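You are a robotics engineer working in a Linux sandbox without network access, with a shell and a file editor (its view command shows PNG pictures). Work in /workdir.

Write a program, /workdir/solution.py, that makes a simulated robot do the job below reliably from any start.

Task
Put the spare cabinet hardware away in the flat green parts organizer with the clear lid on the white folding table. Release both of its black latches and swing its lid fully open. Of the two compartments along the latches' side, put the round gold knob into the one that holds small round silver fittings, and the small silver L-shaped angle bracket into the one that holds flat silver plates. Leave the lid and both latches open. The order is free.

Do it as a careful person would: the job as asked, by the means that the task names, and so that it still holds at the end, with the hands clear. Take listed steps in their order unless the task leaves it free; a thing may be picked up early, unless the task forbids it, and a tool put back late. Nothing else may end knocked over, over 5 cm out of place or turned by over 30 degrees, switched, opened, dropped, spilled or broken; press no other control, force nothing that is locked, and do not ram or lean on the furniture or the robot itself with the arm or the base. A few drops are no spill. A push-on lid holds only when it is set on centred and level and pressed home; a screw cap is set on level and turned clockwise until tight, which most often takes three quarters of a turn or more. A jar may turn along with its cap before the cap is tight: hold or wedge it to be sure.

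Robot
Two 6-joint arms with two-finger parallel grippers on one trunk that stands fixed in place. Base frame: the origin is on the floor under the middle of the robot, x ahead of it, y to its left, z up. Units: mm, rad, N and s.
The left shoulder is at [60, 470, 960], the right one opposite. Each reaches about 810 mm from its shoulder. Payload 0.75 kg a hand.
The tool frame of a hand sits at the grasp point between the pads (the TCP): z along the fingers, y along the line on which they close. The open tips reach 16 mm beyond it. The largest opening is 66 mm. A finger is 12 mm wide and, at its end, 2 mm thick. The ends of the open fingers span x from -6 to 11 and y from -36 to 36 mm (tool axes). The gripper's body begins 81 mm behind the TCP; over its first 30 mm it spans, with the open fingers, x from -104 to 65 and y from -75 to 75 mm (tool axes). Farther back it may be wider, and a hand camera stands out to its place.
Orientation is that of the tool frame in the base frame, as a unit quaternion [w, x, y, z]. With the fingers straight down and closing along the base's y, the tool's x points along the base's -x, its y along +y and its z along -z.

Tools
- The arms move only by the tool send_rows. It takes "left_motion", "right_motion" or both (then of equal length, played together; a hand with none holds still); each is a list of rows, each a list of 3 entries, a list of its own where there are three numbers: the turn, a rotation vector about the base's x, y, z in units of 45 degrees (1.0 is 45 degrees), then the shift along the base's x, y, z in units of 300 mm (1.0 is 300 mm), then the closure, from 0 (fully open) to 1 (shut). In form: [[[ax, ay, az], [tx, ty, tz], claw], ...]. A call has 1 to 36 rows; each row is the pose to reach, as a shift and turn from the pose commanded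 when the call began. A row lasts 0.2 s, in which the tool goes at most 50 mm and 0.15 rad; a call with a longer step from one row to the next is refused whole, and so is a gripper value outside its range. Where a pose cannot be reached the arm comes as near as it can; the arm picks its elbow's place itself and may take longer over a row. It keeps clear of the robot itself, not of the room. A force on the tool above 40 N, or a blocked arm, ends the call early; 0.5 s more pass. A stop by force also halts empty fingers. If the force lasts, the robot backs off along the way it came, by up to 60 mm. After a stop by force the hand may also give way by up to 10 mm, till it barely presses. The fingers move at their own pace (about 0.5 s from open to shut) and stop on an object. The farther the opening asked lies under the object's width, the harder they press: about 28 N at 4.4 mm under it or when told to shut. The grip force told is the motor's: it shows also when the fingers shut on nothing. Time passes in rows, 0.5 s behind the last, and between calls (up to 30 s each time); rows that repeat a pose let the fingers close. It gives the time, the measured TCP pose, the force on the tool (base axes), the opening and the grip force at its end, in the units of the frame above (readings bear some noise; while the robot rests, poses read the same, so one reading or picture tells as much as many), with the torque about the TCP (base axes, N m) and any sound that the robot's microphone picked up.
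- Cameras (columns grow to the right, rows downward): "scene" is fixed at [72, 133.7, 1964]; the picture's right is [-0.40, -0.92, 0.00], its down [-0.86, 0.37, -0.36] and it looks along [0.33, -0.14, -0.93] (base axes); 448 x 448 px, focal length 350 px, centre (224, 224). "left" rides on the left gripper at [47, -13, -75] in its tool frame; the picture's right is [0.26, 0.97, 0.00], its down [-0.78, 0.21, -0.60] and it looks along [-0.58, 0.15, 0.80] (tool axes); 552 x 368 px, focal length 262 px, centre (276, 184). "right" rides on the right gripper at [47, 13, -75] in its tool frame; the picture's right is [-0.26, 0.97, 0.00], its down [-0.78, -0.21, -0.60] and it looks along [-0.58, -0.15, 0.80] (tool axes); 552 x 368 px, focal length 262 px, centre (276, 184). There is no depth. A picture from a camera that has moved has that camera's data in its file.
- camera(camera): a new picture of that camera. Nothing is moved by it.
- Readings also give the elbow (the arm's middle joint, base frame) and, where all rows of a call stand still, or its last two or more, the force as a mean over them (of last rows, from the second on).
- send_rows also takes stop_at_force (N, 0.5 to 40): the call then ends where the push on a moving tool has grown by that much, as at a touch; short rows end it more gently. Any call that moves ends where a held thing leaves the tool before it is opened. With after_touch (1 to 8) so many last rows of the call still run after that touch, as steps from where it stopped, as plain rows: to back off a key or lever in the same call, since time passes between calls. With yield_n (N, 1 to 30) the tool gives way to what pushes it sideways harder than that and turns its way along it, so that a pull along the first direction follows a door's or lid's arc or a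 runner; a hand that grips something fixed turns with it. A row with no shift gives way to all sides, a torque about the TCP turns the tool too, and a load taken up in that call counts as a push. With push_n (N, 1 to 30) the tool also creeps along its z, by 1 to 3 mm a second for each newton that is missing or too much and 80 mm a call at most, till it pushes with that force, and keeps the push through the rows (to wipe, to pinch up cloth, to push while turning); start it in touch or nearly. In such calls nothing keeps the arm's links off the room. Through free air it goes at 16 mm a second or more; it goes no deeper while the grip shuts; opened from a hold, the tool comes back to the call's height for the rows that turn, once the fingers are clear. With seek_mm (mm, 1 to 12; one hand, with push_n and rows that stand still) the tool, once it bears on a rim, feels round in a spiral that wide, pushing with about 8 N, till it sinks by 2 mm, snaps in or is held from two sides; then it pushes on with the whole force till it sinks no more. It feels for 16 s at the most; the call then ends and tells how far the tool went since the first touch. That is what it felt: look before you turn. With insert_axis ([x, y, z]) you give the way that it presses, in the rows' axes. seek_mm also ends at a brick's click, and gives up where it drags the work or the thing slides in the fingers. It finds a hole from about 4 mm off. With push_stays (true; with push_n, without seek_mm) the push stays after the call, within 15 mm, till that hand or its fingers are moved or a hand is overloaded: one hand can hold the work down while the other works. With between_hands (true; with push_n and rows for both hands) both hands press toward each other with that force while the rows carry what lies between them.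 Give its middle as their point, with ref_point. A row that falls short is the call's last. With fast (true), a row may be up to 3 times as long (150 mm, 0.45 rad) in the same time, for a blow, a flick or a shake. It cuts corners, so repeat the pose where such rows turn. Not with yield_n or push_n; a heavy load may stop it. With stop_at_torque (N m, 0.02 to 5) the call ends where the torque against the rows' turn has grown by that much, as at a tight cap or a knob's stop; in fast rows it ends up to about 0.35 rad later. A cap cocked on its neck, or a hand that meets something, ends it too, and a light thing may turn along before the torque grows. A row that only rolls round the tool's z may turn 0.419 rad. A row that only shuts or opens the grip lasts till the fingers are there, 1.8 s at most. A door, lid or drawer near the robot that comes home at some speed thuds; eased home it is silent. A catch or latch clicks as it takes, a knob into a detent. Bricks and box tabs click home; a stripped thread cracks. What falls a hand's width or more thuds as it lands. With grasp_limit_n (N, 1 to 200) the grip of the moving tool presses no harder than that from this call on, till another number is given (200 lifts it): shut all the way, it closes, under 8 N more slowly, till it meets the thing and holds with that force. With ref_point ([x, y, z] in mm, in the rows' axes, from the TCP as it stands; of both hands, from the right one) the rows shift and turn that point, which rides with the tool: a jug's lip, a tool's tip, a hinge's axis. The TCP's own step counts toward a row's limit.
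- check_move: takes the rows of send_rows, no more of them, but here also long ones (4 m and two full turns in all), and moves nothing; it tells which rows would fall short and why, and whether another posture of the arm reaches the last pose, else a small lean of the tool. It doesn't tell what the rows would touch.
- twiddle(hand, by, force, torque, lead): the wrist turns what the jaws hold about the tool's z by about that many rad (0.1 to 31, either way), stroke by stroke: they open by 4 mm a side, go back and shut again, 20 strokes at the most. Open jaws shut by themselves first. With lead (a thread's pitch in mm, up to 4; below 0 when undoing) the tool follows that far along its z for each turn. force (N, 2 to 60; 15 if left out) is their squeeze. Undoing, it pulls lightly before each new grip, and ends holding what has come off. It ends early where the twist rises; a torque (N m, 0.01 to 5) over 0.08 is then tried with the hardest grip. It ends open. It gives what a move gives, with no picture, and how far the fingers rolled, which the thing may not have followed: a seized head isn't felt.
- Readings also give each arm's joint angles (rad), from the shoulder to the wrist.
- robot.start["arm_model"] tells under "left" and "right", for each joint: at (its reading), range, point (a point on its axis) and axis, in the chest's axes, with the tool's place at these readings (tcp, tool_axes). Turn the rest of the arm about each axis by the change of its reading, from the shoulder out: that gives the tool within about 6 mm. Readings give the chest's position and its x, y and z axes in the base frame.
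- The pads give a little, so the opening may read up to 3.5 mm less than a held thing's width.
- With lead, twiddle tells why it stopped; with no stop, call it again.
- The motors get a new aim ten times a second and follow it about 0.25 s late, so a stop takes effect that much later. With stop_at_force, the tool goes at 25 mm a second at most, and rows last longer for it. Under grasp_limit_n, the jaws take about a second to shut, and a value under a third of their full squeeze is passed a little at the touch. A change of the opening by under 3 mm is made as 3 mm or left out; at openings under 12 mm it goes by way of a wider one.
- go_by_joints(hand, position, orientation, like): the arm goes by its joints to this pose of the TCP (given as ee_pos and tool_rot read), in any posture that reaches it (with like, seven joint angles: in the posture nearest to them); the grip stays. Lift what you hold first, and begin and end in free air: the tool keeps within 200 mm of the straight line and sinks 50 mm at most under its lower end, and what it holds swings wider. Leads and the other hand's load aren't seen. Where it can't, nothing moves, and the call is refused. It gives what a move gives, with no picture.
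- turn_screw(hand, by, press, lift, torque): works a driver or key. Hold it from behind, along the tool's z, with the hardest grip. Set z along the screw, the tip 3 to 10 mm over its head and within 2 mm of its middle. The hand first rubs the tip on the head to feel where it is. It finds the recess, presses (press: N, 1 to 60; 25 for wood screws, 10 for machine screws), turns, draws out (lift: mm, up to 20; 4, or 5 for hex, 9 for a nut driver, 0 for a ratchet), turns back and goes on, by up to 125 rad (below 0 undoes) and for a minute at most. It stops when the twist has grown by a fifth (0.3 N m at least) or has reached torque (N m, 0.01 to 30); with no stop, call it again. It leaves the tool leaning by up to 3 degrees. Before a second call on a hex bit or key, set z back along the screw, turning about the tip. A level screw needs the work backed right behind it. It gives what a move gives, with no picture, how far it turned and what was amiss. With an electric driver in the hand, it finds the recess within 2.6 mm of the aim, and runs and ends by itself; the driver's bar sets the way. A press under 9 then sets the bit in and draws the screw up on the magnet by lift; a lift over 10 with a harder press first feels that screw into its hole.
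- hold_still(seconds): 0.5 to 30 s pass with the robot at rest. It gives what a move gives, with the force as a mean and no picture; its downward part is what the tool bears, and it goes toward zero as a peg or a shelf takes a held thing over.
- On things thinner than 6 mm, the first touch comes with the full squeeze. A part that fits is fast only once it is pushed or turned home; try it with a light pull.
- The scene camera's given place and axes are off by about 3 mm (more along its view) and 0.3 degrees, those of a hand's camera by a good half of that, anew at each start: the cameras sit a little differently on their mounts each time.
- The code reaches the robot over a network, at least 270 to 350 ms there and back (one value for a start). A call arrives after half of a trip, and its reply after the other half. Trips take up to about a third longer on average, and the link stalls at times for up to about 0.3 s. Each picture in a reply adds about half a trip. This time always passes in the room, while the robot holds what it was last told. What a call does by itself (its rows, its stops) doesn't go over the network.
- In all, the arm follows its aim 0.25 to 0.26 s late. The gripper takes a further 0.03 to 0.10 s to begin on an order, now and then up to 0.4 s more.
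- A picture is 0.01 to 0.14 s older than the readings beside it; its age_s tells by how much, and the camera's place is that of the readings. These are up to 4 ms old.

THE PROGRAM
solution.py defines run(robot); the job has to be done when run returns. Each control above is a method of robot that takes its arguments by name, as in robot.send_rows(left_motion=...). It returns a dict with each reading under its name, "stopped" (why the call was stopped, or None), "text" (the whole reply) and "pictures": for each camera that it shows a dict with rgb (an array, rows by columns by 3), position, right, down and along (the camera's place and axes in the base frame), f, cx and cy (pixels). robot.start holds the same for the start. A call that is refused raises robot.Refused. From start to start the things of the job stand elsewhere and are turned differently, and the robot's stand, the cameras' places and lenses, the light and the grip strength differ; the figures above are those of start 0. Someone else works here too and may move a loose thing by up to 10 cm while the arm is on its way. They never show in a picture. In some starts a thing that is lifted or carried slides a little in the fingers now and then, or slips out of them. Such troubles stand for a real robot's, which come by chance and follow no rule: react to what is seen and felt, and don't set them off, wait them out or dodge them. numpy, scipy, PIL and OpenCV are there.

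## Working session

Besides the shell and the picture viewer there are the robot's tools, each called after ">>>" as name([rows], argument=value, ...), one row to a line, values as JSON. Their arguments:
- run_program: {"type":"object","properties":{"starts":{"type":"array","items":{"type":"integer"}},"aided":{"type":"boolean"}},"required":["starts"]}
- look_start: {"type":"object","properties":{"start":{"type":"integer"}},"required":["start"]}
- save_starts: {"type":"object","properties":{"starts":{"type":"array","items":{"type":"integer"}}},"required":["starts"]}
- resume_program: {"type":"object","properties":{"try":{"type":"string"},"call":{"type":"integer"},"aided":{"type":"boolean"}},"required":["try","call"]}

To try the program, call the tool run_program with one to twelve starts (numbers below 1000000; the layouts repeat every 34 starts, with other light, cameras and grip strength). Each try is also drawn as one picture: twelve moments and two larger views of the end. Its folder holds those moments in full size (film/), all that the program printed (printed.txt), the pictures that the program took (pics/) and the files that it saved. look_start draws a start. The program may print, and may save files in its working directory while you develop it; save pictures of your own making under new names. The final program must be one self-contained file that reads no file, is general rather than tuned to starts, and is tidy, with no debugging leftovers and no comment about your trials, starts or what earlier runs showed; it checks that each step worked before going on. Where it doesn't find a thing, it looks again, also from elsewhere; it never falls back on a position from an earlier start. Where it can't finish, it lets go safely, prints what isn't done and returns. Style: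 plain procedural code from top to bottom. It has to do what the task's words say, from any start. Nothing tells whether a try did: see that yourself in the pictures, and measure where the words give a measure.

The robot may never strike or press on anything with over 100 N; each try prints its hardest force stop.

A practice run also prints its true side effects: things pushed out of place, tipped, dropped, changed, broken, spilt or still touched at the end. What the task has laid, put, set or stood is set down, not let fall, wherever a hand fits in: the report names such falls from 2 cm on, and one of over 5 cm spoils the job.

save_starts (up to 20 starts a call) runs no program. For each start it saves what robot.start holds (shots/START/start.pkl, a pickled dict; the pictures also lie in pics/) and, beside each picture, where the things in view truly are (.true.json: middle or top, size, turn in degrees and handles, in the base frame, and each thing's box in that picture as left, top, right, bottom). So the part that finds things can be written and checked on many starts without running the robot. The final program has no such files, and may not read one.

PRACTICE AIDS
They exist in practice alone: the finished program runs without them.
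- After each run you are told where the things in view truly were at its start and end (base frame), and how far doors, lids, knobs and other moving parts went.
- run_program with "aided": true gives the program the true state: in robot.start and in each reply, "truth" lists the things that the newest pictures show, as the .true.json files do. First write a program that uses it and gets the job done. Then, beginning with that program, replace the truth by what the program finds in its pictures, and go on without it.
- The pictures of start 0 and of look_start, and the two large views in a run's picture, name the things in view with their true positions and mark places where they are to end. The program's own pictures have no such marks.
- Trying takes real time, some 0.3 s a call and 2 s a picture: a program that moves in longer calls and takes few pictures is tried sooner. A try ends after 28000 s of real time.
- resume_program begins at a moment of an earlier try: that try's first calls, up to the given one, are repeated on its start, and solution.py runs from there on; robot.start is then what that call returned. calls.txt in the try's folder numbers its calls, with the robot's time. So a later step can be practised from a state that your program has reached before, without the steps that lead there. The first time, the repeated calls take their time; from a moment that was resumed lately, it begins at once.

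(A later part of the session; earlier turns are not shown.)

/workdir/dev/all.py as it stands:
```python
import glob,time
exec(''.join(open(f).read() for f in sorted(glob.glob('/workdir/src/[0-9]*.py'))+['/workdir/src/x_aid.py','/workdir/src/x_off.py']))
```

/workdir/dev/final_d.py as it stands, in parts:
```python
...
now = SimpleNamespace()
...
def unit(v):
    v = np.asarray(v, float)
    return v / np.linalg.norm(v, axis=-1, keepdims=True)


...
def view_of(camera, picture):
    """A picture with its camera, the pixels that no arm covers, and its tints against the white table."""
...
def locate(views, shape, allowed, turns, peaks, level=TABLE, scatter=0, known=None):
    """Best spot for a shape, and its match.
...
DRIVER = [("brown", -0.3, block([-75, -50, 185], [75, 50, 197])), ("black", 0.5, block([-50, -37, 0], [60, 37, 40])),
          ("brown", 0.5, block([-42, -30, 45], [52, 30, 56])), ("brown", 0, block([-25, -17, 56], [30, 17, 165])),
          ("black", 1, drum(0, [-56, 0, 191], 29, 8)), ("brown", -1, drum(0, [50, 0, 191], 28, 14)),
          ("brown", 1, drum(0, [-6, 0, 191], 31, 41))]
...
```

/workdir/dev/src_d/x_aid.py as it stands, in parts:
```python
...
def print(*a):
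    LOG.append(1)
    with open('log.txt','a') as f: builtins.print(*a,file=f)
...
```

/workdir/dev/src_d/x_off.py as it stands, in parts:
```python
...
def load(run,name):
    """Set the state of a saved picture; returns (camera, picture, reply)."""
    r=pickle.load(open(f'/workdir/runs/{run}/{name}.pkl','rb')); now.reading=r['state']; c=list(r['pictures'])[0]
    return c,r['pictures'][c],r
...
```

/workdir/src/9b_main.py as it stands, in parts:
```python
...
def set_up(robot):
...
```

>>> run_program(starts=[6143,6144,6145,6146,6147,6148,6149,6150,6151,6152,6153])

```text
start 6143: the program ran to its end; ended at 334 s after 180 calls; force stops 0; side effects: brass cabinet knob was let fall 3 cm into its place; picture: runs/101_start6143/film.png
truly, at the start (base frame, mm): organizer left latch middle [209.0, -91.0, 957.0], turned to 0.0 degrees (shut 0.0, open 60.0); organizer right latch middle [223.0, -220.0, 957.0], turned to 0.0 degrees (shut 0.0, open 60.0); organizer lid middle [373.0, -138.0, 970.0], turned to -0.0 degrees (shut 0.0, open 105.0); brass cabinet knob middle [407.0, 74.0, 893.0], turned -51.0 degrees; organizer's front right compartment top [306.0, -203.0, 884.0], turned -82.0 degrees; angle bracket middle [273.0, 60.0, 900.0], turned -145.0 degrees; organizer's front left compartment top [293.0, -90.0, 884.0], turned -82.0 degrees; impact driver middle [380.0, -450.0, 1018.0], turned 10.0 degrees; impact driver chuck middle [459.0, -436.0, 1071.0], turned to 0.0 degrees (shut 0.0, open 360.0); impact driver battery middle [385.0, -449.0, 908.0], turned 10.0 degrees; green parts cup middle [320.0, 310.0, 935.0], turned -90.0 degrees; plinth clip pack middle [400.0, 440.0, 896.0], turned 0.0 degrees; impact driver battery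 release catch middle [444.0, -439.0, 908.0], turned to -0.0 degrees (shut 0.0, open 14.0); cam fitting middle [305.0, 325.0, 890.0], turned -95.0 degrees; lid middle [550.0, -640.0, 1120.0], turned -90.0 degrees; cam fitting middle [335.0, 325.0, 890.0], turned -93.0 degrees
truly, at the end (base frame, mm): organizer left latch middle [204.0, -83.0, 941.0], turned to 60.0 degrees (shut 0.0, open 60.0); organizer right latch middle [214.0, -212.0, 941.0], turned to 60.0 degrees (shut 0.0, open 60.0); organizer lid middle [609.0, -114.0, 1106.0], turned to 104.0 degrees (shut 0.0, open 105.0); brass cabinet knob middle [325.0, -199.0, 897.0], turned -50.0 degrees; organizer's front right compartment top [325.0, -195.0, 884.0], turned -83.0 degrees; angle bracket middle [319.0, -65.0, 909.0], turned 1.0 degrees; organizer's front left compartment top [315.0, -82.0, 884.0], turned -83.0 degrees; impact driver middle [380.0, -450.0, 1018.0], turned 10.0 degrees; twist drill bit middle [300.0, -620.0, 884.0], turned -90.0 degrees; lid middle [550.0, -640.0, 1120.0], turned -90.0 degrees; impact driver battery middle [385.0, -449.0, 908.0], turned 10.0 degrees; plinth clip pack middle [400.0, 440.0, 896.0], turned 0.0 degrees; impact driver battery release catch middle [444.0, -439.0, 908.0], turned to -0.0 degrees (shut 0.0, open 14.0); green parts cup middle [320.0, 310.0, 935.0], turned -90.0 degrees; water bottle middle [550.0, -640.0, 1001.0], turned -90.0 degrees; cam fitting middle [305.0, 325.0, 890.0], turned -95.0 degrees
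truly, parts that move: organizer left latch turns from 0 (shut) to 60 (open) degrees: 0 at the start, 0 to 60 on the way, 60 at the end; organizer right latch turns from 0 (shut) to 60 (open) degrees: 0 at the start, 0 to 60 on the way, 60 at the end; organizer lid turns from 0 (shut) to 105 (open) degrees: -0 at the start, -0 to 104 on the way, 104 at the end; impact driver chuck turns from 0 (shut) to 360 (open) degrees: 0 at the start, 0 to 0 on the way, 0 at the end; impact driver battery release catch turns from 0 (shut) to 14 (open) degrees: -0 at the start, -0 to -0 on the way, -0 at the end

start 6144: the program ran to its end; ended at 695 s after 326 calls; force stops 0; side effects: none; picture: runs/101_start6144/film.png
truly, at the start (base frame, mm): organizer left latch middle [445.0, -142.0, 957.0], turned to 0.0 degrees (shut 0.0, open 60.0); organizer right latch middle [575.0, -130.0, 957.0], turned to 0.0 degrees (shut 0.0, open 60.0); organizer lid middle [495.0, 21.0, 970.0], turned to -0.0 degrees (shut 0.0, open 105.0); brass cabinet knob middle [496.0, 242.0, 893.0], turned 1.0 degrees; organizer's front right compartment top [559.0, -47.0, 884.0], turned 7.0 degrees; angle bracket middle [372.0, 261.0, 900.0], turned 149.0 degrees; organizer's front left compartment top [445.0, -58.0, 884.0], turned 7.0 degrees; green parts cup middle [420.0, 510.0, 935.0], turned -90.0 degrees; cam fitting middle [405.0, 525.0, 890.0], turned -95.0 degrees; twist drill bit middle [400.0, -420.0, 884.0], turned -90.0 degrees; cam fitting middle [436.0, 494.0, 890.0], turned -93.0 degrees; carpenter pencil middle [417.0, 430.0, 883.0], turned 0.0 degrees; cam fitting middle [435.0, 525.0, 890.0], turned -93.0 degrees; impact driver middle [480.0, -250.0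, 1018.0], turned 10.0 degrees; impact driver direction switch middle [491.0, -252.0, 1039.0], slid to 0.0 (shut 0.0, open 7.0); cup hinge middle [450.0, 350.0, 888.0], turned -30.0 degrees
truly, at the end (base frame, mm): organizer left latch middle [360.0, -136.0, 941.0], turned to 60.0 degrees (shut 0.0, open 60.0); organizer right latch middle [486.0, -169.0, 941.0], turned to 60.0 degrees (shut 0.0, open 60.0); organizer lid middle [523.0, 239.0, 1105.0], turned to 105.0 degrees (shut 0.0, open 105.0); brass cabinet knob middle [501.0, -55.0, 898.0], turned -79.0 degrees; organizer's front right compartment top [506.0, -59.0, 884.0], turned -12.0 degrees; angle bracket middle [389.0, -29.0, 907.0], turned -148.0 degrees; organizer's front left compartment top [395.0, -30.0, 884.0], turned -12.0 degrees; green parts cup middle [420.0, 510.0, 935.0], turned -90.0 degrees; cam fitting middle [405.0, 525.0, 890.0], turned -95.0 degrees; twist drill bit middle [400.0, -420.0, 884.0], turned -90.0 degrees; carpenter pencil middle [418.0, 430.0, 883.0], turned 0.0 degrees; impact driver middle [480.0, -250.0, 1018.0], turned 10.0 degrees; impact driver direction switch middle [491.0, -252.0, 1039.0], slid to 0.0 (shut 0.0, open 7.0); cup hinge middle [450.0, 350.0, 888.0], turned -30.0 degrees
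truly, parts that move: organizer left latch turns from 0 (shut) to 60 (open) degrees: 0 at the start, 0 to 60 on the way, 60 at the end; organizer right latch turns from 0 (shut) to 60 (open) degrees: 0 at the start, 0 to 60 on the way, 60 at the end; organizer lid turns from 0 (shut) to 105 (open) degrees: -0 at the start, -0 to 105 on the way, 105 at the end; impact driver direction switch slides from 0 (shut) to 7 (open) mm: 0 at the start, 0 to 0 on the way, 0 at the end; impact driver chuck turns from 0 (shut) to 360 (open) degrees: 0 at the start, 0 to 0 on the way, 0 at the end; impact driver battery release catch turns from 0 (shut) to 14 (open) degrees: -0 at the start, -0 to -0 on the way, -0 at the end; impact driver trigger slides from 0 (shut) to 8 (open) mm: -0 at the start, -0 to -0 on the way, -0 at the end; blue drill direction switch slides from 0 (shut) to 7 (open) mm: 0 at the start, 0 to 0 on the way, 0 at the end
The knob isn't seen where it was set down.

start 6145: the program ran to its end; ended at 635 s after 359 calls; force stops 7, the hardest at 46 N; side effects: impact driver was pushed out of place; impact driver was dropped, not set down; picture: runs/101_start6145/film.png
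truly, at the start (base frame, mm): organizer left latch middle [233.0, -51.0, 957.0], turned to 0.0 degrees (shut 0.0, open 60.0); organizer right latch middle [231.0, -181.0, 957.0], turned to 0.0 degrees (shut 0.0, open 60.0); organizer lid middle [390.0, -119.0, 970.0], turned to -0.0 degrees (shut 0.0, open 105.0); brass cabinet knob middle [405.0, 52.0, 893.0], turned -142.0 degrees; angle bracket middle [312.0, 73.0, 900.0], turned 115.0 degrees; organizer's front left compartment top [317.0, -61.0, 884.0], turned -89.0 degrees; impact driver middle [380.0, -450.0, 1018.0], turned 10.0 degrees; impact driver chuck middle [459.0, -436.0, 1071.0], turned to 0.0 degrees (shut 0.0, open 360.0); impact driver battery middle [385.0, -449.0, 908.0], turned 10.0 degrees; plinth clip pack middle [400.0, 440.0, 896.0], turned 0.0 degrees; green parts cup middle [320.0, 310.0, 935.0], turned -90.0 degrees; lid middle [550.0, -640.0, 1120.0], turned -90.0 degrees; cam fitting middle [335.0, 325.0, 890.0], turned -93.0 degrees; twist drill bit middle [300.0, -620.0, 884.0], turned -90.0 degrees; cam fitting middle [304.0, 296.0, 890.0], turned -88.0 degrees; cam fitting middle [336.0, 294.0, 890.0], turned -93.0 degrees
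truly, at the end (base frame, mm): organizer left latch middle [220.0, -69.0, 941.0], turned to 60.0 degrees (shut 0.0, open 60.0); organizer right latch middle [247.0, -196.0, 941.0], turned to 60.0 degrees (shut 0.0, open 60.0); organizer lid middle [628.0, -48.0, 1105.0], turned to 105.0 degrees (shut 0.0, open 105.0); brass cabinet knob middle [355.0, -169.0, 897.0], turned -127.0 degrees; organizer's front right compartment top [354.0, -165.0, 884.0], turned -76.0 degrees; angle bracket middle [326.0, -58.0, 906.0], turned -168.0 degrees; organizer's front left compartment top [330.0, -53.0, 884.0], turned -76.0 degrees; twist drill bit middle [300.0, -620.0, 884.0], turned -90.0 degrees; lid middle [550.0, -640.0, 1120.0], turned -90.0 degrees; plinth clip pack middle [400.0, 440.0, 896.0], turned 0.0 degrees; impact driver battery middle [436.0, -399.0, 918.0], turned -37.0 degrees; green parts cup middle [320.0, 310.0, 935.0], turned -90.0 degrees; water bottle middle [550.0, -640.0, 1001.0], turned -90.0 degrees; cam fitting middle [335.0, 325.0, 890.0], turned -93.0 degrees; cam fitting middle [336.0, 294.0, 890.0], turned -93.0 degrees
truly, parts that move: organizer left latch turns from 0 (shut) to 60 (open) degrees: 0 at the start, 0 to 60 on the way, 60 at the end; organizer right latch turns from 0 (shut) to 60 (open) degrees: 0 at the start, 0 to 60 on the way, 60 at the end; organizer lid turns from 0 (shut) to 105 (open) degrees: -0 at the start, -0 to 105 on the way, 105 at the end; impact driver chuck turns from 0 (shut) to 360 (open) degrees: 0 at the start, 0 to 0 on the way, -0 at the end; impact driver trigger slides from 0 (shut) to 8 (open) mm: -0 at the start, -0 to -0 on the way, -0 at the end; impact driver direction switch slides from 0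 (shut) to 7 (open) mm: 6.9 at the start, 6.9 to 6.9 on the way, 6.9 at the end; blue drill direction switch slides from 0 (shut) to 7 (open) mm: 0 at the start, 0 to 0 on the way, 0 at the end; impact driver battery release catch turns from 0 (shut) to 14 (open) degrees: -0 at the start, -0 to -0 on the way, -0 at the end
Setback: the right arm is stopped on its way.
Setback: the right arm is stopped on its way.

start 6146: the program ran to its end; ended at 716 s after 324 calls; force stops 0; side effects: none; picture: runs/101_start6146/film.png
truly, at the start (base frame, mm): organizer left latch middle [478.0, -144.0, 957.0], turned to 0.0 degrees (shut 0.0, open 60.0); organizer right latch middle [559.0, -43.0, 957.0], turned to 0.0 degrees (shut 0.0, open 60.0); organizer lid middle [395.0, 5.0, 970.0], turned to -0.0 degrees (shut 0.0, open 105.0); brass cabinet knob middle [364.0, 255.0, 893.0], turned -137.0 degrees; angle bracket middle [288.0, 237.0, 900.0], turned 34.0 degrees; organizer's front left compartment top [417.0, -86.0, 884.0], turned 53.0 degrees; green parts cup middle [320.0, 510.0, 935.0], turned -90.0 degrees; lid middle [550.0, -440.0, 1120.0], turned -90.0 degrees; impact driver middle [380.0, -250.0, 1018.0], turned 10.0 degrees; cam fitting middle [304.0, 496.0, 890.0], turned -88.0 degrees; cam fitting middle [336.0, 494.0, 890.0], turned -93.0 degrees; cam fitting middle [305.0, 525.0, 890.0], turned -95.0 degrees; cam fitting middle [335.0, 525.0, 890.0], turned -93.0 degrees; carpenter pencil middle [317.0, 430.0, 883.0], turned 0.0 degrees; twist drill bit middle [300.0, -420.0, 884.0], turned -90.0 degrees; impact driver chuck middle [459.0, -236.0, 1071.0], turned to 0.0 degrees (shut 0.0, open 360.0)
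truly, at the end (base frame, mm): organizer left latch middle [421.0, -158.0, 941.0], turned to 60.0 degrees (shut 0.0, open 60.0); organizer right latch middle [534.0, -94.0, 941.0], turned to 60.0 degrees (shut 0.0, open 60.0); organizer lid middle [278.0, 225.0, 1105.0], turned to 105.0 degrees (shut 0.0, open 105.0); brass cabinet knob middle [463.0, 2.0, 897.0], turned 160.0 degrees; organizer's front right compartment top [472.0, -1.0, 884.0], turned 32.0 degrees; angle bracket middle [386.0, -55.0, 907.0], turned -179.0 degrees; organizer's front left compartment top [373.0, -57.0, 884.0], turned 32.0 degrees; green parts cup middle [320.0, 510.0, 935.0], turned -90.0 degrees; cam fitting middle [305.0, 525.0, 890.0], turned -95.0 degrees; cam fitting middle [304.0, 496.0, 890.0], turned -88.0 degrees; cam fitting middle [335.0, 525.0, 890.0], turned -93.0 degrees; carpenter pencil middle [318.0, 430.0, 883.0], turned 0.0 degrees; plinth clip pack middle [400.0, 640.0, 896.0], turned 0.0 degrees; twist drill bit middle [300.0, -420.0, 884.0], turned -90.0 degrees; impact driver middle [380.0, -250.0, 1018.0], turned 10.0 degrees; cup hinge middle [350.0, 350.0, 888.0], turned -30.0 degrees
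truly, parts that move: organizer left latch turns from 0 (shut) to 60 (open) degrees: 0 at the start, 0 to 60 on the way, 60 at the end; organizer right latch turns from 0 (shut) to 60 (open) degrees: 0 at the start, 0 to 60 on the way, 60 at the end; organizer lid turns from 0 (shut) to 105 (open) degrees: -0 at the start, -0 to 105 on the way, 105 at the end; impact driver chuck turns from 0 (shut) to 360 (open) degrees: 0 at the start, 0 to 0 on the way, 0 at the end; open hinge carton front flap turns from 0 (shut) to 120 (open) degrees: 62 at the start, 61 to 62 on the way, 61 at the end; open hinge carton right flap turns from 0 (shut) to 120 (open) degrees: 92 at the start, 92 to 92.1 on the way, 92.1 at the end; impact driver trigger slides from 0 (shut) to 8 (open) mm: -0 at the start, -0 to -0 on the way, -0 at the end; impact driver battery release catch turns from 0 (shut) to 14 (open) degrees: -0 at the start, -0 to -0 on the way, -0 at the end

start 6147: the program ran to its end; ended at 502 s after 282 calls; force stops 0; side effects: none; picture: runs/101_start6147/film.png
truly, at the start (base frame, mm): organizer left latch middle [562.0, 139.0, 957.0], turned to 0.0 degrees (shut 0.0, open 60.0); organizer right latch middle [432.0, 138.0, 957.0], turned to 0.0 degrees (shut 0.0, open 60.0); organizer lid middle [498.0, -19.0, 970.0], turned to -0.0 degrees (shut 0.0, open 105.0); brass cabinet knob middle [546.0, 207.0, 893.0], turned -70.0 degrees; organizer's front right compartment top [441.0, 55.0, 884.0], turned -178.0 degrees; angle bracket middle [475.0, 200.0, 900.0], turned 175.0 degrees; organizer's front left compartment top [555.0, 55.0, 884.0], turned -178.0 degrees; green parts cup middle [470.0, 460.0, 935.0], turned -90.0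 degrees; cam fitting middle [455.0, 475.0, 890.0], turned -95.0 degrees; twist drill bit middle [450.0, -470.0, 884.0], turned -90.0 degrees; impact driver middle [530.0, -300.0, 1018.0], turned 10.0 degrees; cam fitting middle [485.0, 475.0, 890.0], turned -93.0 degrees; cam fitting middle [486.0, 444.0, 890.0], turned -93.0 degrees; carpenter pencil middle [467.0, 380.0, 883.0], turned 0.0 degrees; impact driver chuck middle [609.0, -286.0, 1071.0], turned to 0.0 degrees (shut 0.0, open 360.0); cup hinge middle [500.0, 300.0, 888.0], turned -30.0 degrees
truly, at the end (base frame, mm): organizer left latch middle [510.0, 211.0, 941.0], turned to 60.0 degrees (shut 0.0, open 60.0); organizer right latch middle [383.0, 184.0, 941.0], turned to 60.0 degrees (shut 0.0, open 60.0); organizer lid middle [528.0, -193.0, 1107.0], turned to 103.1 degrees (shut 0.0, open 105.0); brass cabinet knob middle [415.0, 81.0, 897.0], turned -3.0 degrees; organizer's front right compartment top [413.0, 77.0, 884.0], turned -166.0 degrees; angle bracket middle [527.0, 104.0, 907.0], turned -117.0 degrees; organizer's front left compartment top [525.0, 100.0, 884.0], turned -166.0 degrees; green parts cup middle [470.0, 460.0, 935.0], turned -90.0 degrees; cam fitting middle [455.0, 475.0, 890.0], turned -95.0 degrees; cam fitting middle [485.0, 475.0, 890.0], turned -93.0 degrees; twist drill bit middle [450.0, -470.0, 884.0], turned -90.0 degrees; carpenter pencil middle [467.0, 380.0, 883.0], turned 0.0 degrees; plinth clip pack middle [550.0, 590.0, 896.0], turned 0.0 degrees; impact driver middle [530.0, -300.0, 1018.0], turned 10.0 degrees
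truly, parts that move: organizer left latch turns from 0 (shut) to 60 (open) degrees: 0 at the start, 0 to 60 on the way, 60 at the end; organizer right latch turns from 0 (shut) to 60 (open) degrees: 0 at the start, 0 to 60 on the way, 60 at the end; organizer lid turns from 0 (shut) to 105 (open) degrees: -0 at the start, -0 to 103.1 on the way, 103.1 at the end; impact driver chuck turns from 0 (shut) to 360 (open) degrees: 0 at the start, 0 to 0 on the way, 0 at the end; impact driver battery release catch turns from 0 (shut) to 14 (open) degrees: -0 at the start, -0 to -0 on the way, -0 at the end; impact driver direction switch slides from 0 (shut) to 7 (open) mm: 0 at the start, 0 to 0 on the way, 0 at the end; impact driver trigger slides from 0 (shut) to 8 (open) mm: -0 at the start, -0 to -0 on the way, -0 at the end

start 6148: the program ran to its end; ended at 704 s after 329 calls; force stops 0; side effects: none; picture: runs/101_start6148/film.png
truly, at the start (base frame, mm): organizer left latch middle [454.0, -121.0, 957.0], turned to 0.0 degrees (shut 0.0, open 60.0); organizer right latch middle [583.0, -107.0, 957.0], turned to 0.0 degrees (shut 0.0, open 60.0); organizer lid middle [501.0, 43.0, 970.0], turned to -0.0 degrees (shut 0.0, open 105.0); brass cabinet knob middle [505.0, 304.0, 893.0], turned 104.0 degrees; organizer's front right compartment top [566.0, -24.0, 884.0], turned 8.0 degrees; angle bracket middle [445.0, 302.0, 900.0], turned 10.0 degrees; green parts cup middle [470.0, 560.0, 935.0], turned -90.0 degrees; carpenter pencil middle [467.0, 480.0, 883.0], turned 0.0 degrees; twist drill bit middle [450.0, -370.0, 884.0], turned -90.0 degrees; cam fitting middle [485.0, 575.0, 890.0], turned -93.0 degrees; cup hinge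 middle [500.0, 400.0, 888.0], turned -30.0 degrees; impact driver middle [530.0, -200.0, 1018.0], turned 10.0 degrees; plinth clip pack middle [550.0, 690.0, 896.0], turned 0.0 degrees; impact driver chuck middle [609.0, -186.0, 1071.0], turned to 0.0 degrees (shut 0.0, open 360.0); hinge pack middle [640.0, 452.0, 893.0], turned 1.0 degrees; hinge pack middle [660.0, 475.0, 919.0], turned 9.0 degrees
truly, at the end (base frame, mm): organizer left latch middle [384.0, -92.0, 941.0], turned to 60.0 degrees (shut 0.0, open 60.0); organizer right latch middle [511.0, -123.0, 941.0], turned to 60.0 degrees (shut 0.0, open 60.0); organizer lid middle [543.0, 285.0, 1105.0], turned to 105.0 degrees (shut 0.0, open 105.0); brass cabinet knob middle [541.0, -13.0, 897.0], turned 142.0 degrees; organizer's front right compartment top [529.0, -12.0, 884.0], turned -12.0 degrees; angle bracket middle [413.0, 45.0, 914.0], turned 72.0 degrees; organizer's front left compartment top [418.0, 14.0, 884.0], turned -12.0 degrees; green parts cup middle [470.0, 560.0, 935.0], turned -90.0 degrees; carpenter pencil middle [468.0, 480.0, 883.0], turned 0.0 degrees; twist drill bit middle [450.0, -370.0, 884.0], turned -90.0 degrees; cup hinge middle [500.0, 400.0, 888.0], turned -30.0 degrees
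truly, parts that move: organizer left latch turns from 0 (shut) to 60 (open) degrees: 0 at the start, 0 to 60 on the way, 60 at the end; organizer right latch turns from 0 (shut) to 60 (open) degrees: 0 at the start, 0 to 60 on the way, 60 at the end; organizer lid turns from 0 (shut) to 105 (open) degrees: -0 at the start, -0 to 105 on the way, 105 at the end; impact driver chuck turns from 0 (shut) to 360 (open) degrees: 0 at the start, 0 to 0 on the way, 0 at the end; impact driver battery release catch turns from 0 (shut) to 14 (open) degrees: -0 at the start, -0 to -0 on the way, -0 at the end; impact driver trigger slides from 0 (shut) to 8 (open) mm: -0 at the start, -0 to -0 on the way, -0 at the end; impact driver direction switch slides from 0 (shut) to 7 (open) mm: 0 at the start, 0 to 0 on the way, 0 at the end

start 6149: the program ran to its end; ended at 388 s after 214 calls; force stops 0; side effects: none; picture: runs/101_start6149/film.png
truly, at the start (base frame, mm): organizer left latch middle [438.0, 137.0, 957.0], turned to 0.0 degrees (shut 0.0, open 60.0); organizer right latch middle [314.0, 98.0, 957.0], turned to 0.0 degrees (shut 0.0, open 60.0); organizer lid middle [423.0, -33.0, 970.0], turned to -0.0 degrees (shut 0.0, open 105.0); brass cabinet knob middle [447.0, 219.0, 893.0], turned 145.0 degrees; organizer's front right compartment top [347.0, 21.0, 884.0], turned -161.0 degrees; angle bracket middle [356.0, 211.0, 900.0], turned -71.0 degrees; green parts cup middle [370.0, 460.0, 935.0], turned -90.0 degrees; impact driver middle [430.0, -300.0, 1018.0], turned 10.0 degrees; cam fitting middle [355.0, 475.0, 890.0], turned -95.0 degrees; cam fitting middle [354.0, 446.0, 890.0], turned -88.0 degrees; twist drill bit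 middle [350.0, -470.0, 884.0], turned -90.0 degrees; cam fitting middle [385.0, 475.0, 890.0], turned -93.0 degrees; cam fitting middle [386.0, 444.0, 890.0], turned -93.0 degrees; impact driver chuck middle [509.0, -286.0, 1071.0], turned to 0.0 degrees (shut 0.0, open 360.0); carpenter pencil middle [367.0, 380.0, 883.0], turned 0.0 degrees; lid middle [600.0, -490.0, 1120.0], turned -90.0 degrees
truly, at the end (base frame, mm): organizer left latch middle [418.0, 172.0, 941.0], turned to 60.0 degrees (shut 0.0, open 60.0); organizer right latch middle [294.0, 131.0, 941.0], turned to 60.0 degrees (shut 0.0, open 60.0); organizer lid middle [485.0, -231.0, 1105.0], turned to 105.0 degrees (shut 0.0, open 105.0); brass cabinet knob middle [352.0, 21.0, 897.0], turned -106.0 degrees; organizer's front right compartment top [337.0, 28.0, 884.0], turned -159.0 degrees; angle bracket middle [446.0, 68.0, 907.0], turned -120.0 degrees; organizer's front left compartment top [446.0, 64.0, 884.0], turned -159.0 degrees; green parts cup middle [370.0, 460.0, 935.0], turned -90.0 degrees; twist drill bit middle [350.0, -470.0, 884.0], turned -90.0 degrees; plinth clip pack middle [450.0, 590.0, 896.0], turned 0.0 degrees; impact driver middle [430.0, -300.0, 1018.0], turned 10.0 degrees; carpenter pencil middle [367.0, 380.0, 883.0], turned 0.0 degrees; lid middle [600.0, -490.0, 1120.0], turned -90.0 degrees; impact driver chuck middle [509.0, -286.0, 1071.0], turned to 0.0 degrees (shut 0.0, open 360.0); cup hinge middle [400.0, 300.0, 888.0], turned -30.0 degrees; water bottle middle [600.0, -490.0, 1001.0], turned -90.0 degrees
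truly, parts that move: organizer left latch turns from 0 (shut) to 60 (open) degrees: 0 at the start, 0 to 60 on the way, 60 at the end; organizer right latch turns from 0 (shut) to 60 (open) degrees: 0 at the start, 0 to 60 on the way, 60 at the end; organizer lid turns from 0 (shut) to 105 (open) degrees: -0 at the start, -0 to 105 on the way, 105 at the end; impact driver chuck turns from 0 (shut) to 360 (open) degrees: 0 at the start, 0 to 0 on the way, 0 at the end; impact driver direction switch slides from 0 (shut) to 7 (open) mm: 0 at the start, 0 to 0 on the way, 0 at the end; impact driver trigger slides from 0 (shut) to 8 (open) mm: -0 at the start, -0 to -0 on the way, -0 at the end

start 6150: the program ran to its end; ended at 949 s after 329 calls; force stops 1, the hardest at 40 N; side effects: none; picture: runs/101_start6150/film.png
truly, at the start (base frame, mm): organizer left latch middle [524.0, 142.0, 957.0], turned to 0.0 degrees (shut 0.0, open 60.0); organizer right latch middle [396.0, 118.0, 957.0], turned to 0.0 degrees (shut 0.0, open 60.0); organizer lid middle [489.0, -25.0, 970.0], turned to -0.0 degrees (shut 0.0, open 105.0); brass cabinet knob middle [443.0, 210.0, 893.0], turned 14.0 degrees; organizer's front right compartment top [420.0, 37.0, 884.0], turned -167.0 degrees; angle bracket middle [355.0, 224.0, 900.0], turned 107.0 degrees; green parts cup middle [370.0, 460.0, 935.0], turned -90.0 degrees; impact driver middle [430.0, -300.0, 1018.0], turned 10.0 degrees; cam fitting middle [355.0, 475.0, 890.0], turned -95.0 degrees; cam fitting middle [354.0, 446.0, 890.0], turned -88.0 degrees; twist drill bit middle [350.0, -470.0, 884.0], turned -90.0 degrees; cam fitting middle [385.0, 475.0, 890.0], turned -93.0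 degrees; cam fitting middle [386.0, 444.0, 890.0], turned -93.0 degrees; impact driver chuck middle [509.0, -286.0, 1071.0], turned to 0.0 degrees (shut 0.0, open 360.0); carpenter pencil middle [367.0, 380.0, 883.0], turned 0.0 degrees; lid middle [600.0, -490.0, 1120.0], turned -90.0 degrees
truly, at the end (base frame, mm): organizer left latch middle [490.0, 182.0, 941.0], turned to 60.0 degrees (shut 0.0, open 60.0); organizer right latch middle [363.0, 156.0, 941.0], turned to 60.0 degrees (shut 0.0, open 60.0); organizer lid middle [508.0, -221.0, 1107.0], turned to 102.9 degrees (shut 0.0, open 105.0); brass cabinet knob middle [401.0, 46.0, 897.0], turned 3.0 degrees; organizer's front right compartment top [393.0, 48.0, 884.0], turned -166.0 degrees; angle bracket middle [623.0, 485.0, 900.0], turned -137.0 degrees; organizer's front left compartment top [505.0, 72.0, 884.0], turned -166.0 degrees; green parts cup middle [370.0, 460.0, 935.0], turned -90.0 degrees; plinth clip pack middle [450.0, 590.0, 896.0], turned 0.0 degrees; twist drill bit middle [350.0, -470.0, 884.0], turned -90.0 degrees; carpenter pencil middle [367.0, 380.0, 883.0], turned 0.0 degrees; impact driver middle [430.0, -300.0, 1018.0], turned 10.0 degrees; lid middle [600.0, -490.0, 1120.0], turned -90.0 degrees; impact driver chuck middle [509.0, -286.0, 1071.0], turned to 0.0 degrees (shut 0.0, open 360.0); cup hinge middle [400.0, 300.0, 888.0], turned -30.0 degrees
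truly, parts that move: organizer left latch turns from 0 (shut) to 60 (open) degrees: 0 at the start, 0 to 60 on the way, 60 at the end; organizer right latch turns from 0 (shut) to 60 (open) degrees: 0 at the start, 0 to 60 on the way, 60 at the end; organizer lid turns from 0 (shut) to 105 (open) degrees: -0 at the start, -0 to 102.9 on the way, 102.9 at the end; impact driver chuck turns from 0 (shut) to 360 (open) degrees: 0 at the start, 0 to 0 on the way, 0 at the end; open hinge carton front flap turns from 0 (shut) to 120 (open) degrees: 61.5 at the start, 61 to 61.5 on the way, 61 at the end; open hinge carton right flap turns from 0 (shut) to 120 (open) degrees: 92 at the start, 92 to 92.1 on the way, 92.1 at the end; impact driver battery release catch turns from 0 (shut) to 14 (open) degrees: -0 at the start, -0 to -0 on the way, -0 at the end; impact driver direction switch slides from 0 (shut) to 7 (open) mm: 0 at the start, 0 to 0 on the way, 0 at the end
Setback: no hand can bring the bracket to its compartment.
Setback: no hand can bring the bracket to its compartment.
Setback: no hand can bring the bracket to its compartment.
Setback: no hand can bring the bracket to its compartment.
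Not done: the bracket isn't put away.

start 6151: the program ran to its end; ended at 591 s after 285 calls; force stops 0; side effects: none; picture: runs/101_start6151/film.png
truly, at the start (base frame, mm): organizer left latch middle [578.0, 95.0, 957.0], turned to 0.0 degrees (shut 0.0, open 60.0); organizer right latch middle [449.0, 110.0, 957.0], turned to 0.0 degrees (shut 0.0, open 60.0); organizer lid middle [495.0, -54.0, 970.0], turned to -0.0 degrees (shut 0.0, open 105.0); brass cabinet knob middle [540.0, 213.0, 893.0], turned -149.0 degrees; organizer's front right compartment top [447.0, 26.0, 884.0], turned 175.0 degrees; angle bracket middle [465.0, 208.0, 900.0], turned 131.0 degrees; organizer's front left compartment top [560.0, 13.0, 884.0], turned 175.0 degrees; green parts cup middle [470.0, 460.0, 935.0], turned -90.0 degrees; twist drill bit middle [450.0, -470.0, 884.0], turned -90.0 degrees; impact driver middle [530.0, -300.0, 1018.0], turned 10.0 degrees; cam fitting middle [485.0, 475.0, 890.0], turned -93.0 degrees; cam fitting middle [486.0, 444.0, 890.0], turned -93.0 degrees; carpenter pencil middle [467.0, 380.0, 883.0], turned 0.0 degrees; impact driver chuck middle [609.0, -286.0, 1071.0], turned to 0.0 degrees (shut 0.0, open 360.0); cup hinge middle [500.0, 300.0, 888.0], turned -30.0 degrees; plinth clip pack middle [550.0, 590.0, 896.0], turned 0.0 degrees
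truly, at the end (base frame, mm): organizer left latch middle [552.0, 167.0, 941.0], turned to 60.0 degrees (shut 0.0, open 60.0); organizer right latch middle [422.0, 164.0, 941.0], turned to 60.0 degrees (shut 0.0, open 60.0); organizer lid middle [498.0, -237.0, 1106.0], turned to 104.4 degrees (shut 0.0, open 105.0); brass cabinet knob middle [436.0, 51.0, 897.0], turned -133.0 degrees; organizer's front right compartment top [433.0, 53.0, 884.0], turned -176.0 degrees; angle bracket middle [535.0, 56.0, 907.0], turned -118.0 degrees; organizer's front left compartment top [547.0, 56.0, 884.0], turned -176.0 degrees; green parts cup middle [470.0, 460.0, 935.0], turned -90.0 degrees; twist drill bit middle [450.0, -470.0, 884.0], turned -90.0 degrees; carpenter pencil middle [468.0, 380.0, 883.0], turned 0.0 degrees; impact driver middle [530.0, -300.0, 1018.0], turned 10.0 degrees; plinth clip pack middle [550.0, 590.0, 896.0], turned 0.0 degrees
truly, parts that move: organizer left latch turns from 0 (shut) to 60 (open) degrees: 0 at the start, 0 to 60 on the way, 60 at the end; organizer right latch turns from 0 (shut) to 60 (open) degrees: 0 at the start, 0 to 60 on the way, 60 at the end; organizer lid turns from 0 (shut) to 105 (open) degrees: -0 at the start, -0 to 104.4 on the way, 104.4 at the end; impact driver chuck turns from 0 (shut) to 360 (open) degrees: 0 at the start, 0 to 0 on the way, 0 at the end; impact driver battery release catch turns from 0 (shut) to 14 (open) degrees: -0 at the start, -0 to -0 on the way, -0 at the end; open hinge carton front flap turns from 0 (shut) to 120 (open) degrees: 61.4 at the start, 61 to 61.4 on the way, 61 at the end; open hinge carton right flap turns from 0 (shut) to 120 (open) degrees: 92 at the start, 92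 to 92.1 on the way, 92.1 at the end; blue drill direction switch slides from 0 (shut) to 7 (open) mm: 0 at the start, 0 to 0 on the way, 0 at the end

start 6152: the program ran to its end; ended at 423 s after 233 calls; force stops 1, the hardest at 45 N; side effects: none; picture: runs/101_start6152/film.png
truly, at the start (base frame, mm): organizer left latch middle [495.0, 124.0, 957.0], turned to 0.0 degrees (shut 0.0, open 60.0); organizer right latch middle [365.0, 114.0, 957.0], turned to 0.0 degrees (shut 0.0, open 60.0); organizer lid middle [442.0, -38.0, 970.0], turned to -0.0 degrees (shut 0.0, open 105.0); brass cabinet knob middle [392.0, 200.0, 893.0], turned -106.0 degrees; organizer's front right compartment top [379.0, 32.0, 884.0], turned -174.0 degrees; angle bracket middle [317.0, 217.0, 900.0], turned -116.0 degrees; organizer's front left compartment top [493.0, 40.0, 884.0], turned -174.0 degrees; green parts cup middle [370.0, 460.0, 935.0], turned -90.0 degrees; impact driver middle [430.0, -300.0, 1018.0], turned 10.0 degrees; cam fitting middle [355.0, 475.0, 890.0], turned -95.0 degrees; cam fitting middle [354.0, 446.0, 890.0], turned -88.0 degrees; twist drill bit middle [350.0, -470.0, 884.0], turned -90.0 degrees; cam fitting middle [385.0, 475.0, 890.0], turned -93.0 degrees; cam fitting middle [386.0, 444.0, 890.0], turned -93.0 degrees; impact driver chuck middle [509.0, -286.0, 1071.0], turned to 0.0 degrees (shut 0.0, open 360.0); carpenter pencil middle [367.0, 380.0, 883.0], turned 0.0 degrees
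truly, at the end (base frame, mm): organizer left latch middle [468.0, 155.0, 941.0], turned to 60.0 degrees (shut 0.0, open 60.0); organizer right latch middle [338.0, 141.0, 941.0], turned to 60.0 degrees (shut 0.0, open 60.0); organizer lid middle [447.0, -252.0, 1106.0], turned to 104.5 degrees (shut 0.0, open 105.0); brass cabinet knob middle [361.0, 29.0, 897.0], turned 58.0 degrees; organizer's front right compartment top [358.0, 31.0, 884.0], turned -172.0 degrees; angle bracket middle [466.0, 48.0, 907.0], turned -119.0 degrees; organizer's front left compartment top [472.0, 44.0, 884.0], turned -172.0 degrees; green parts cup middle [370.0, 460.0, 935.0], turned -90.0 degrees; twist drill bit middle [350.0, -470.0, 884.0], turned -90.0 degrees; plinth clip pack middle [450.0, 590.0, 896.0], turned 0.0 degrees; carpenter pencil middle [368.0, 380.0, 883.0], turned 0.0 degrees; impact driver middle [430.0, -300.0, 1018.0], turned 10.0 degrees; lid middle [600.0, -490.0, 1120.0], turned -90.0 degrees; impact driver chuck middle [509.0, -286.0, 1071.0], turned to 0.0 degrees (shut 0.0, open 360.0); cup hinge middle [400.0, 300.0, 888.0], turned -30.0 degrees; water bottle middle [600.0, -490.0, 1001.0], turned -90.0 degrees
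truly, parts that move: organizer left latch turns from 0 (shut) to 60 (open) degrees: 0 at the start, 0 to 60 on the way, 60 at the end; organizer right latch turns from 0 (shut) to 60 (open) degrees: 0 at the start, 0 to 60 on the way, 60 at the end; organizer lid turns from 0 (shut) to 105 (open) degrees: -0 at the start, -0 to 104.5 on the way, 104.5 at the end; impact driver chuck turns from 0 (shut) to 360 (open) degrees: 0 at the start, 0 to 0 on the way, 0 at the end

start 6153: the program ran to its end; ended at 359 s after 210 calls; force stops 4, the hardest at 53 N; side effects: impact driver was pushed out of place; impact driver is still touched; brass cabinet knob was let fall 4 cm into its place; picture: runs/101_start6153/film.png
truly, at the start (base frame, mm): organizer left latch middle [216.0, -57.0, 957.0], turned to 0.0 degrees (shut 0.0, open 60.0); organizer right latch middle [215.0, -187.0, 957.0], turned to 0.0 degrees (shut 0.0, open 60.0); organizer lid middle [373.0, -123.0, 970.0], turned to -0.0 degrees (shut 0.0, open 105.0); brass cabinet knob middle [360.0, 90.0, 893.0], turned 70.0 degrees; organizer's front right compartment top [299.0, -179.0, 884.0], turned -89.0 degrees; angle bracket middle [297.0, 46.0, 900.0], turned -91.0 degrees; impact driver middle [380.0, -400.0, 1018.0], turned 10.0 degrees; impact driver chuck middle [459.0, -386.0, 1071.0], turned to 0.0 degrees (shut 0.0, open 360.0); green parts cup middle [320.0, 360.0, 935.0], turned -90.0 degrees; impact driver battery middle [385.0, -399.0, 908.0], turned 10.0 degrees; lid middle [550.0, -590.0, 1120.0], turned -90.0 degrees; plinth clip pack middle [400.0, 490.0, 896.0], turned 0.0 degrees; cam fitting middle [305.0, 375.0, 890.0], turned -95.0 degrees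; cam fitting middle [335.0, 375.0, 890.0], turned -93.0 degrees; twist drill bit middle [300.0, -570.0, 884.0], turned -90.0 degrees; cam fitting middle [304.0, 346.0, 890.0], turned -88.0 degrees
truly, at the end (base frame, mm): organizer left latch middle [215.0, -70.0, 941.0], turned to 60.0 degrees (shut 0.0, open 60.0); organizer right latch middle [219.0, -200.0, 941.0], turned to 60.0 degrees (shut 0.0, open 60.0); organizer lid middle [620.0, -124.0, 1105.0], turned to 105.0 degrees (shut 0.0, open 105.0); brass cabinet knob middle [359.0, -168.0, 898.0], turned 113.0 degrees; organizer's front right compartment top [330.0, -189.0, 884.0], turned -86.0 degrees; angle bracket middle [330.0, -69.0, 906.0], turned -1.0 degrees; organizer's front left compartment top [326.0, -75.0, 884.0], turned -86.0 degrees; impact driver battery release catch middle [301.0, -529.0, 929.0], turned to -0.0 degrees (shut 0.0, open 14.0); impact driver battery middle [251.0, -496.0, 927.0], turned -33.0 degrees; impact driver trigger middle [217.0, -602.0, 882.0], slid to 0.6 (shut 0.0, open 8.0); twist drill bit middle [300.0, -571.0, 884.0], turned -90.0 degrees; impact driver middle [193.0, -579.0, 884.0], turned -33.0 degrees; lid middle [550.0, -590.0, 1120.0], turned -90.0 degrees; impact driver chuck middle [233.0, -664.0, 866.0], turned to 681.6 degrees (shut 0.0, open 360.0); green parts cup middle [320.0, 360.0, 935.0], turned -90.0 degrees; plinth clip pack middle [400.0, 490.0, 896.0], turned 0.0 degrees
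truly, parts that move: organizer left latch turns from 0 (shut) to 60 (open) degrees: 0 at the start, 0 to 60 on the way, 60 at the end; organizer right latch turns from 0 (shut) to 60 (open) degrees: 0 at the start, 0 to 60 on the way, 60 at the end; organizer lid turns from 0 (shut) to 105 (open) degrees: -0 at the start, -0 to 105 on the way, 105 at the end; impact driver chuck turns from 0 (shut) to 360 (open) degrees: 0 at the start, 0 to 681.6 on the way, 681.6 at the end; impact driver battery release catch turns from 0 (shut) to 14 (open) degrees: -0 at the start, -0 to -0 on the way, -0 at the end; impact driver trigger slides from 0 (shut) to 8 (open) mm: 0.6 at the start, 0.6 to 0.6 on the way, 0.6 at the end
Setback: the right arm is stopped on its way.
```

```bash
cd /workdir; ls runs/101_start6153/film runs/101_start6145/film | tr '\n' ' '; echo; ls runs/101_start6153/pics | grep png | tr '\n' ' '
```

```text
runs/101_start6145/film: 00_0s.png 01_31s.png 02_94s.png 03_141s.png 04_194s.png 05_256s.png 06_337s.png 07_414s.png 08_476s.png 09_553s.png 10_633s.png 11_635s.png  runs/101_start6153/film: 00_0s.png 01_20s.png 02_44s.png 03_84s.png 04_112s.png 05_133s.png 06_174s.png 07_208s.png 08_287s.png 09_356s.png 10_357s.png 11_359s.png 
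000_left.png 000_right.png 000_scene.png 001_scene.png 005_scene.png 006_scene.png 009_right.png 011_right.png 030_right.png 032_right.png 035_right.png 044_right.png 047_right.png 065_right.png 068_right.png 070_right.png 084_right.png 087_scene.png 105_scene.png 106_scene.png 108_right.png 111_right.png 130_scene.png 137_scene.png 138_scene.png 140_left.png 143_left.png 146_left.png 156_left.png 166_left.png 170_right.png 174_scene.png 176_left.png 180_right.png 184_right.png 195_right.png 205_right.png 208_scene.png 209_scene.png 211_right.png 213_right.png 225_right.png 227_right.png 229_right.png 239_right.png 241_scene.png 242_scene.png 243_scene.png 244_scene.png 245_scene.png 
```

View /workdir/runs/101_start6153/film.png

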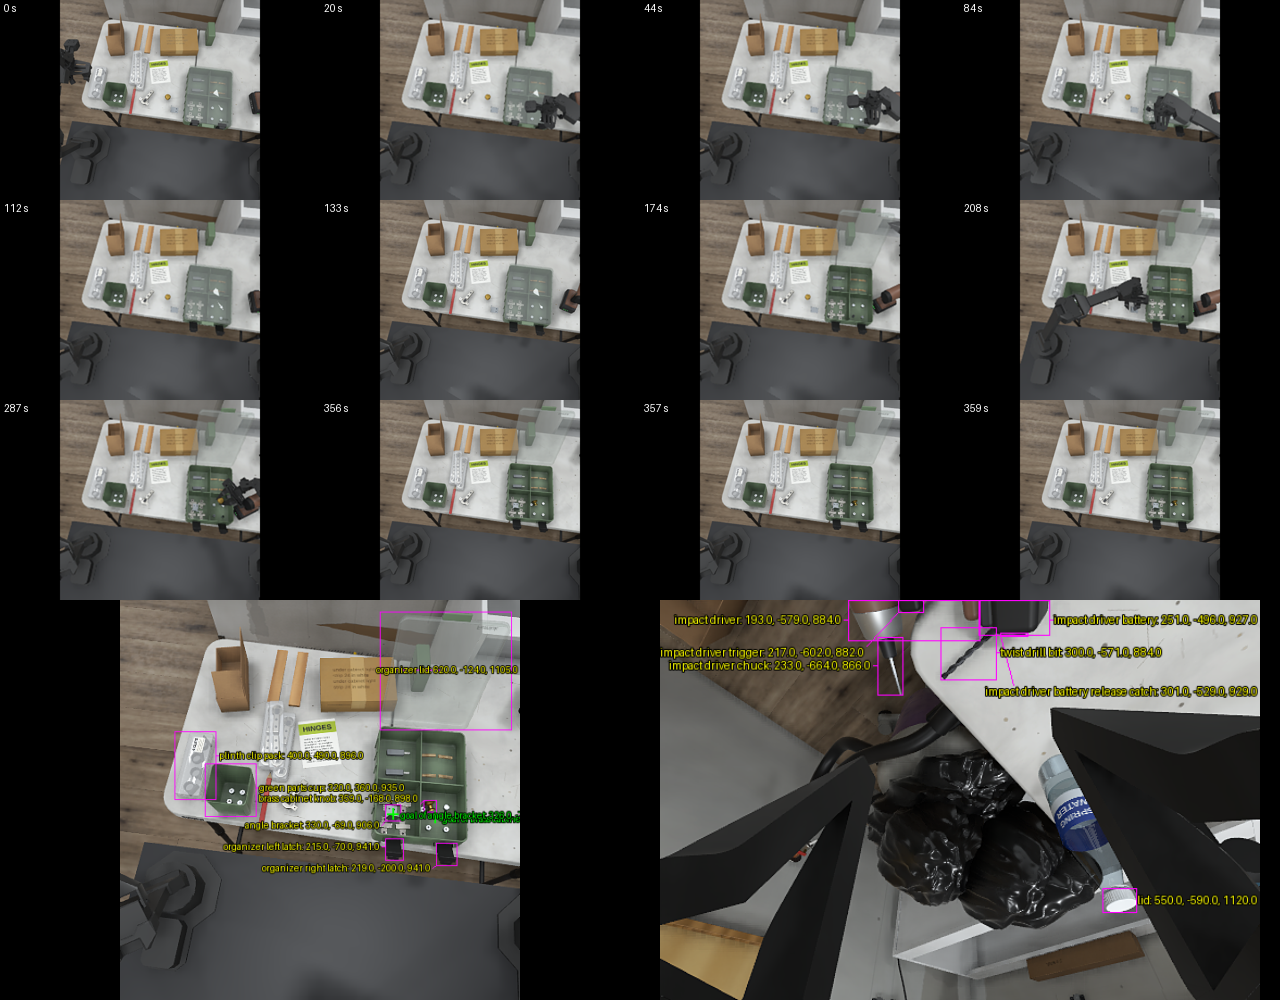

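View /workdir/runs/101_start6145/film.png

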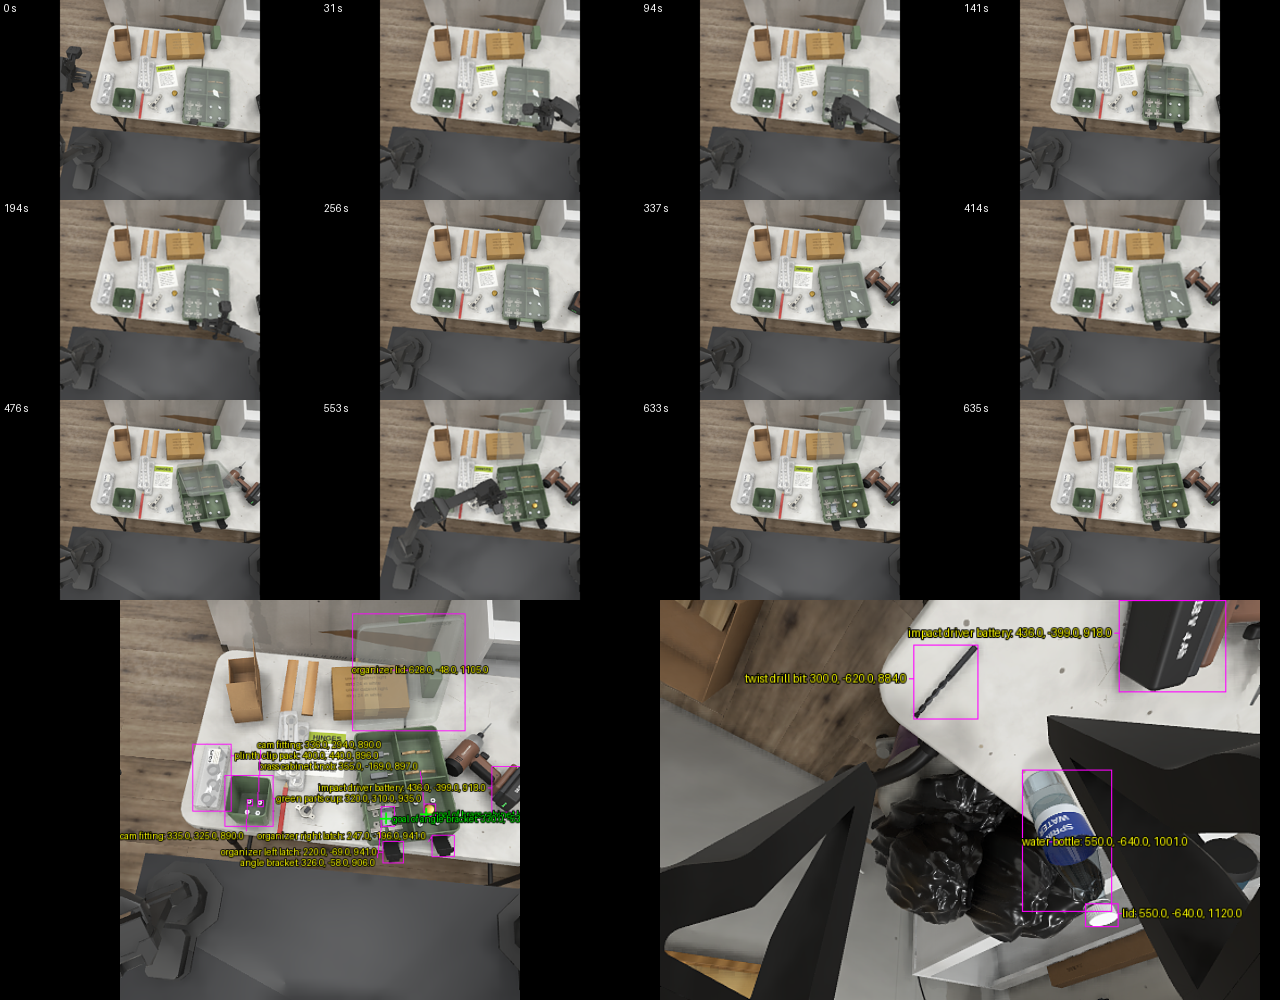

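>>> save_starts(starts=[6145,6153,6143])

```text
shots/6145: start.pkl, pics/000_scene.true.json, pics/000_right.true.json, pics/000_left.true.json
shots/6153: start.pkl, pics/000_scene.true.json, pics/000_right.true.json, pics/000_left.true.json
shots/6143: start.pkl, pics/000_scene.true.json, pics/000_right.true.json, pics/000_left.true.json
```

```bash
cd /workdir; cat > dev/t_d.py <<'E'
import os,sys; os.environ['OMP_NUM_THREADS']='1'
exec(open('/workdir/dev/all.py').read())
import pickle, json
for n in sys.argv[1:]:
    st=pickle.load(open(f'shots/{n}/start.pkl','rb'))
    set_up(SimpleNamespace(start=st))
    T={}
    for c in ('scene','right','left'):
        t=json.load(open(f'shots/{n}/pics/000_{c}.true.json')); t=t['things'] if isinstance(t,dict) else t
        T.update({x['name']:x for x in t})
    l=T['organizer lid']; a=np.array(l['axis']); u=unit([-a[1],a[0],0]); o=np.array(l['pivot'])+161*u; o[2]=0
    now.origin,now.axes=o,np.column_stack([u,np.cross(Z,u),Z])
    V={c:view_of(c,p) for c,p in st['pictures'].items()}
    f=lambda vs:(lambda s,a:(np.round(s[[0,1,3]],1).tolist(),round(a)))(*locate(vs,DRIVER,off_organizer,12,3))
    print(n,'true',T.get('impact driver',{}).get('centre'),'scene',f([V['scene']]),'both',f([V['scene'],V['right']]),flush=True)
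E
(timeout 40 python dev/t_d.py 6145 6153 6143 0 1 2 3 4 & timeout 40 python dev/t_d.py 5 6 7 12 18 22 25 33; wait) 2>&1 | tail -20
```

```text
6145 true [380.0, -450.0, 1018.0] scene ([167.3, 195.7, 0.6], -1156) both ([387.7, -453.7, 6.5], 3096)
5 true [430.0, -400.0, 1018.0] scene ([431.1, -404.9, 6.4], 4977) both ([431.1, -403.1, 0.1], 6665)
6153 true [380.0, -400.0, 1018.0] scene ([358.3, -371.0, 5.1], 883) both ([387.0, -408.9, 0.1], 3344)
6 true None scene ([380.0, -148.0, 0.2], 3946) both ([378.6, -144.4, 6.5], 4843)
6143 true [380.0, -450.0, 1018.0] scene ([369.1, -404.6, 4.9], 1892) both ([385.0, -452.0, 0.2], 4475)
7 true [430.0, -300.0, 1018.0] scene ([428.1, -299.7, 6.4], 2234) both ([426.9, -299.7, 6.4], 2829)
0 true [480.0, -350.0, 1018.0] scene ([486.9, -358.1, 6.4], 4819) both ([484.0, -356.0, 0.2], 4223)
12 true None scene ([384.1, -51.1, 0.2], 4448) both ([384.1, -51.1, 0.2], 4448)
18 true None scene ([436.6, -95.6, 6.4], 4418) both ([436.7, -96.6, 0.2], 4424)
1 true [430.0, -300.0, 1018.0] scene ([440.3, -306.3, 6.4], 4758) both ([440.6, -305.6, 0.2], 5183)
22 true [530.0, -300.0, 1018.0] scene ([528.3, -304.0, 0.2], 4238) both ([528.3, -304.0, 0.2], 4238)
2 true [380.0, -400.0, 1018.0] scene ([383.1, -410.0, 0.1], 5136) both ([382.6, -406.7, 0.1], 6864)
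25 true [380.0, -450.0, 1018.0] scene ([388.0, -452.6, 0.1], 4852) both ([388.0, -453.9, 0.1], 7419)
3 true [430.0, -500.0, 1018.0] scene ([427.4, -502.9, 0.1], 5559) both ([427.7, -503.4, 6.4], 7406)
33 true [380.0, -400.0, 1018.0] scene ([386.6, -405.7, 0.1], 4400) both ([386.9, -404.7, 0.1], 6567)
4 true None scene ([431.6, -206.3, 6.4], 4153) both ([432.4, -206.3, 6.4], 5364)
```

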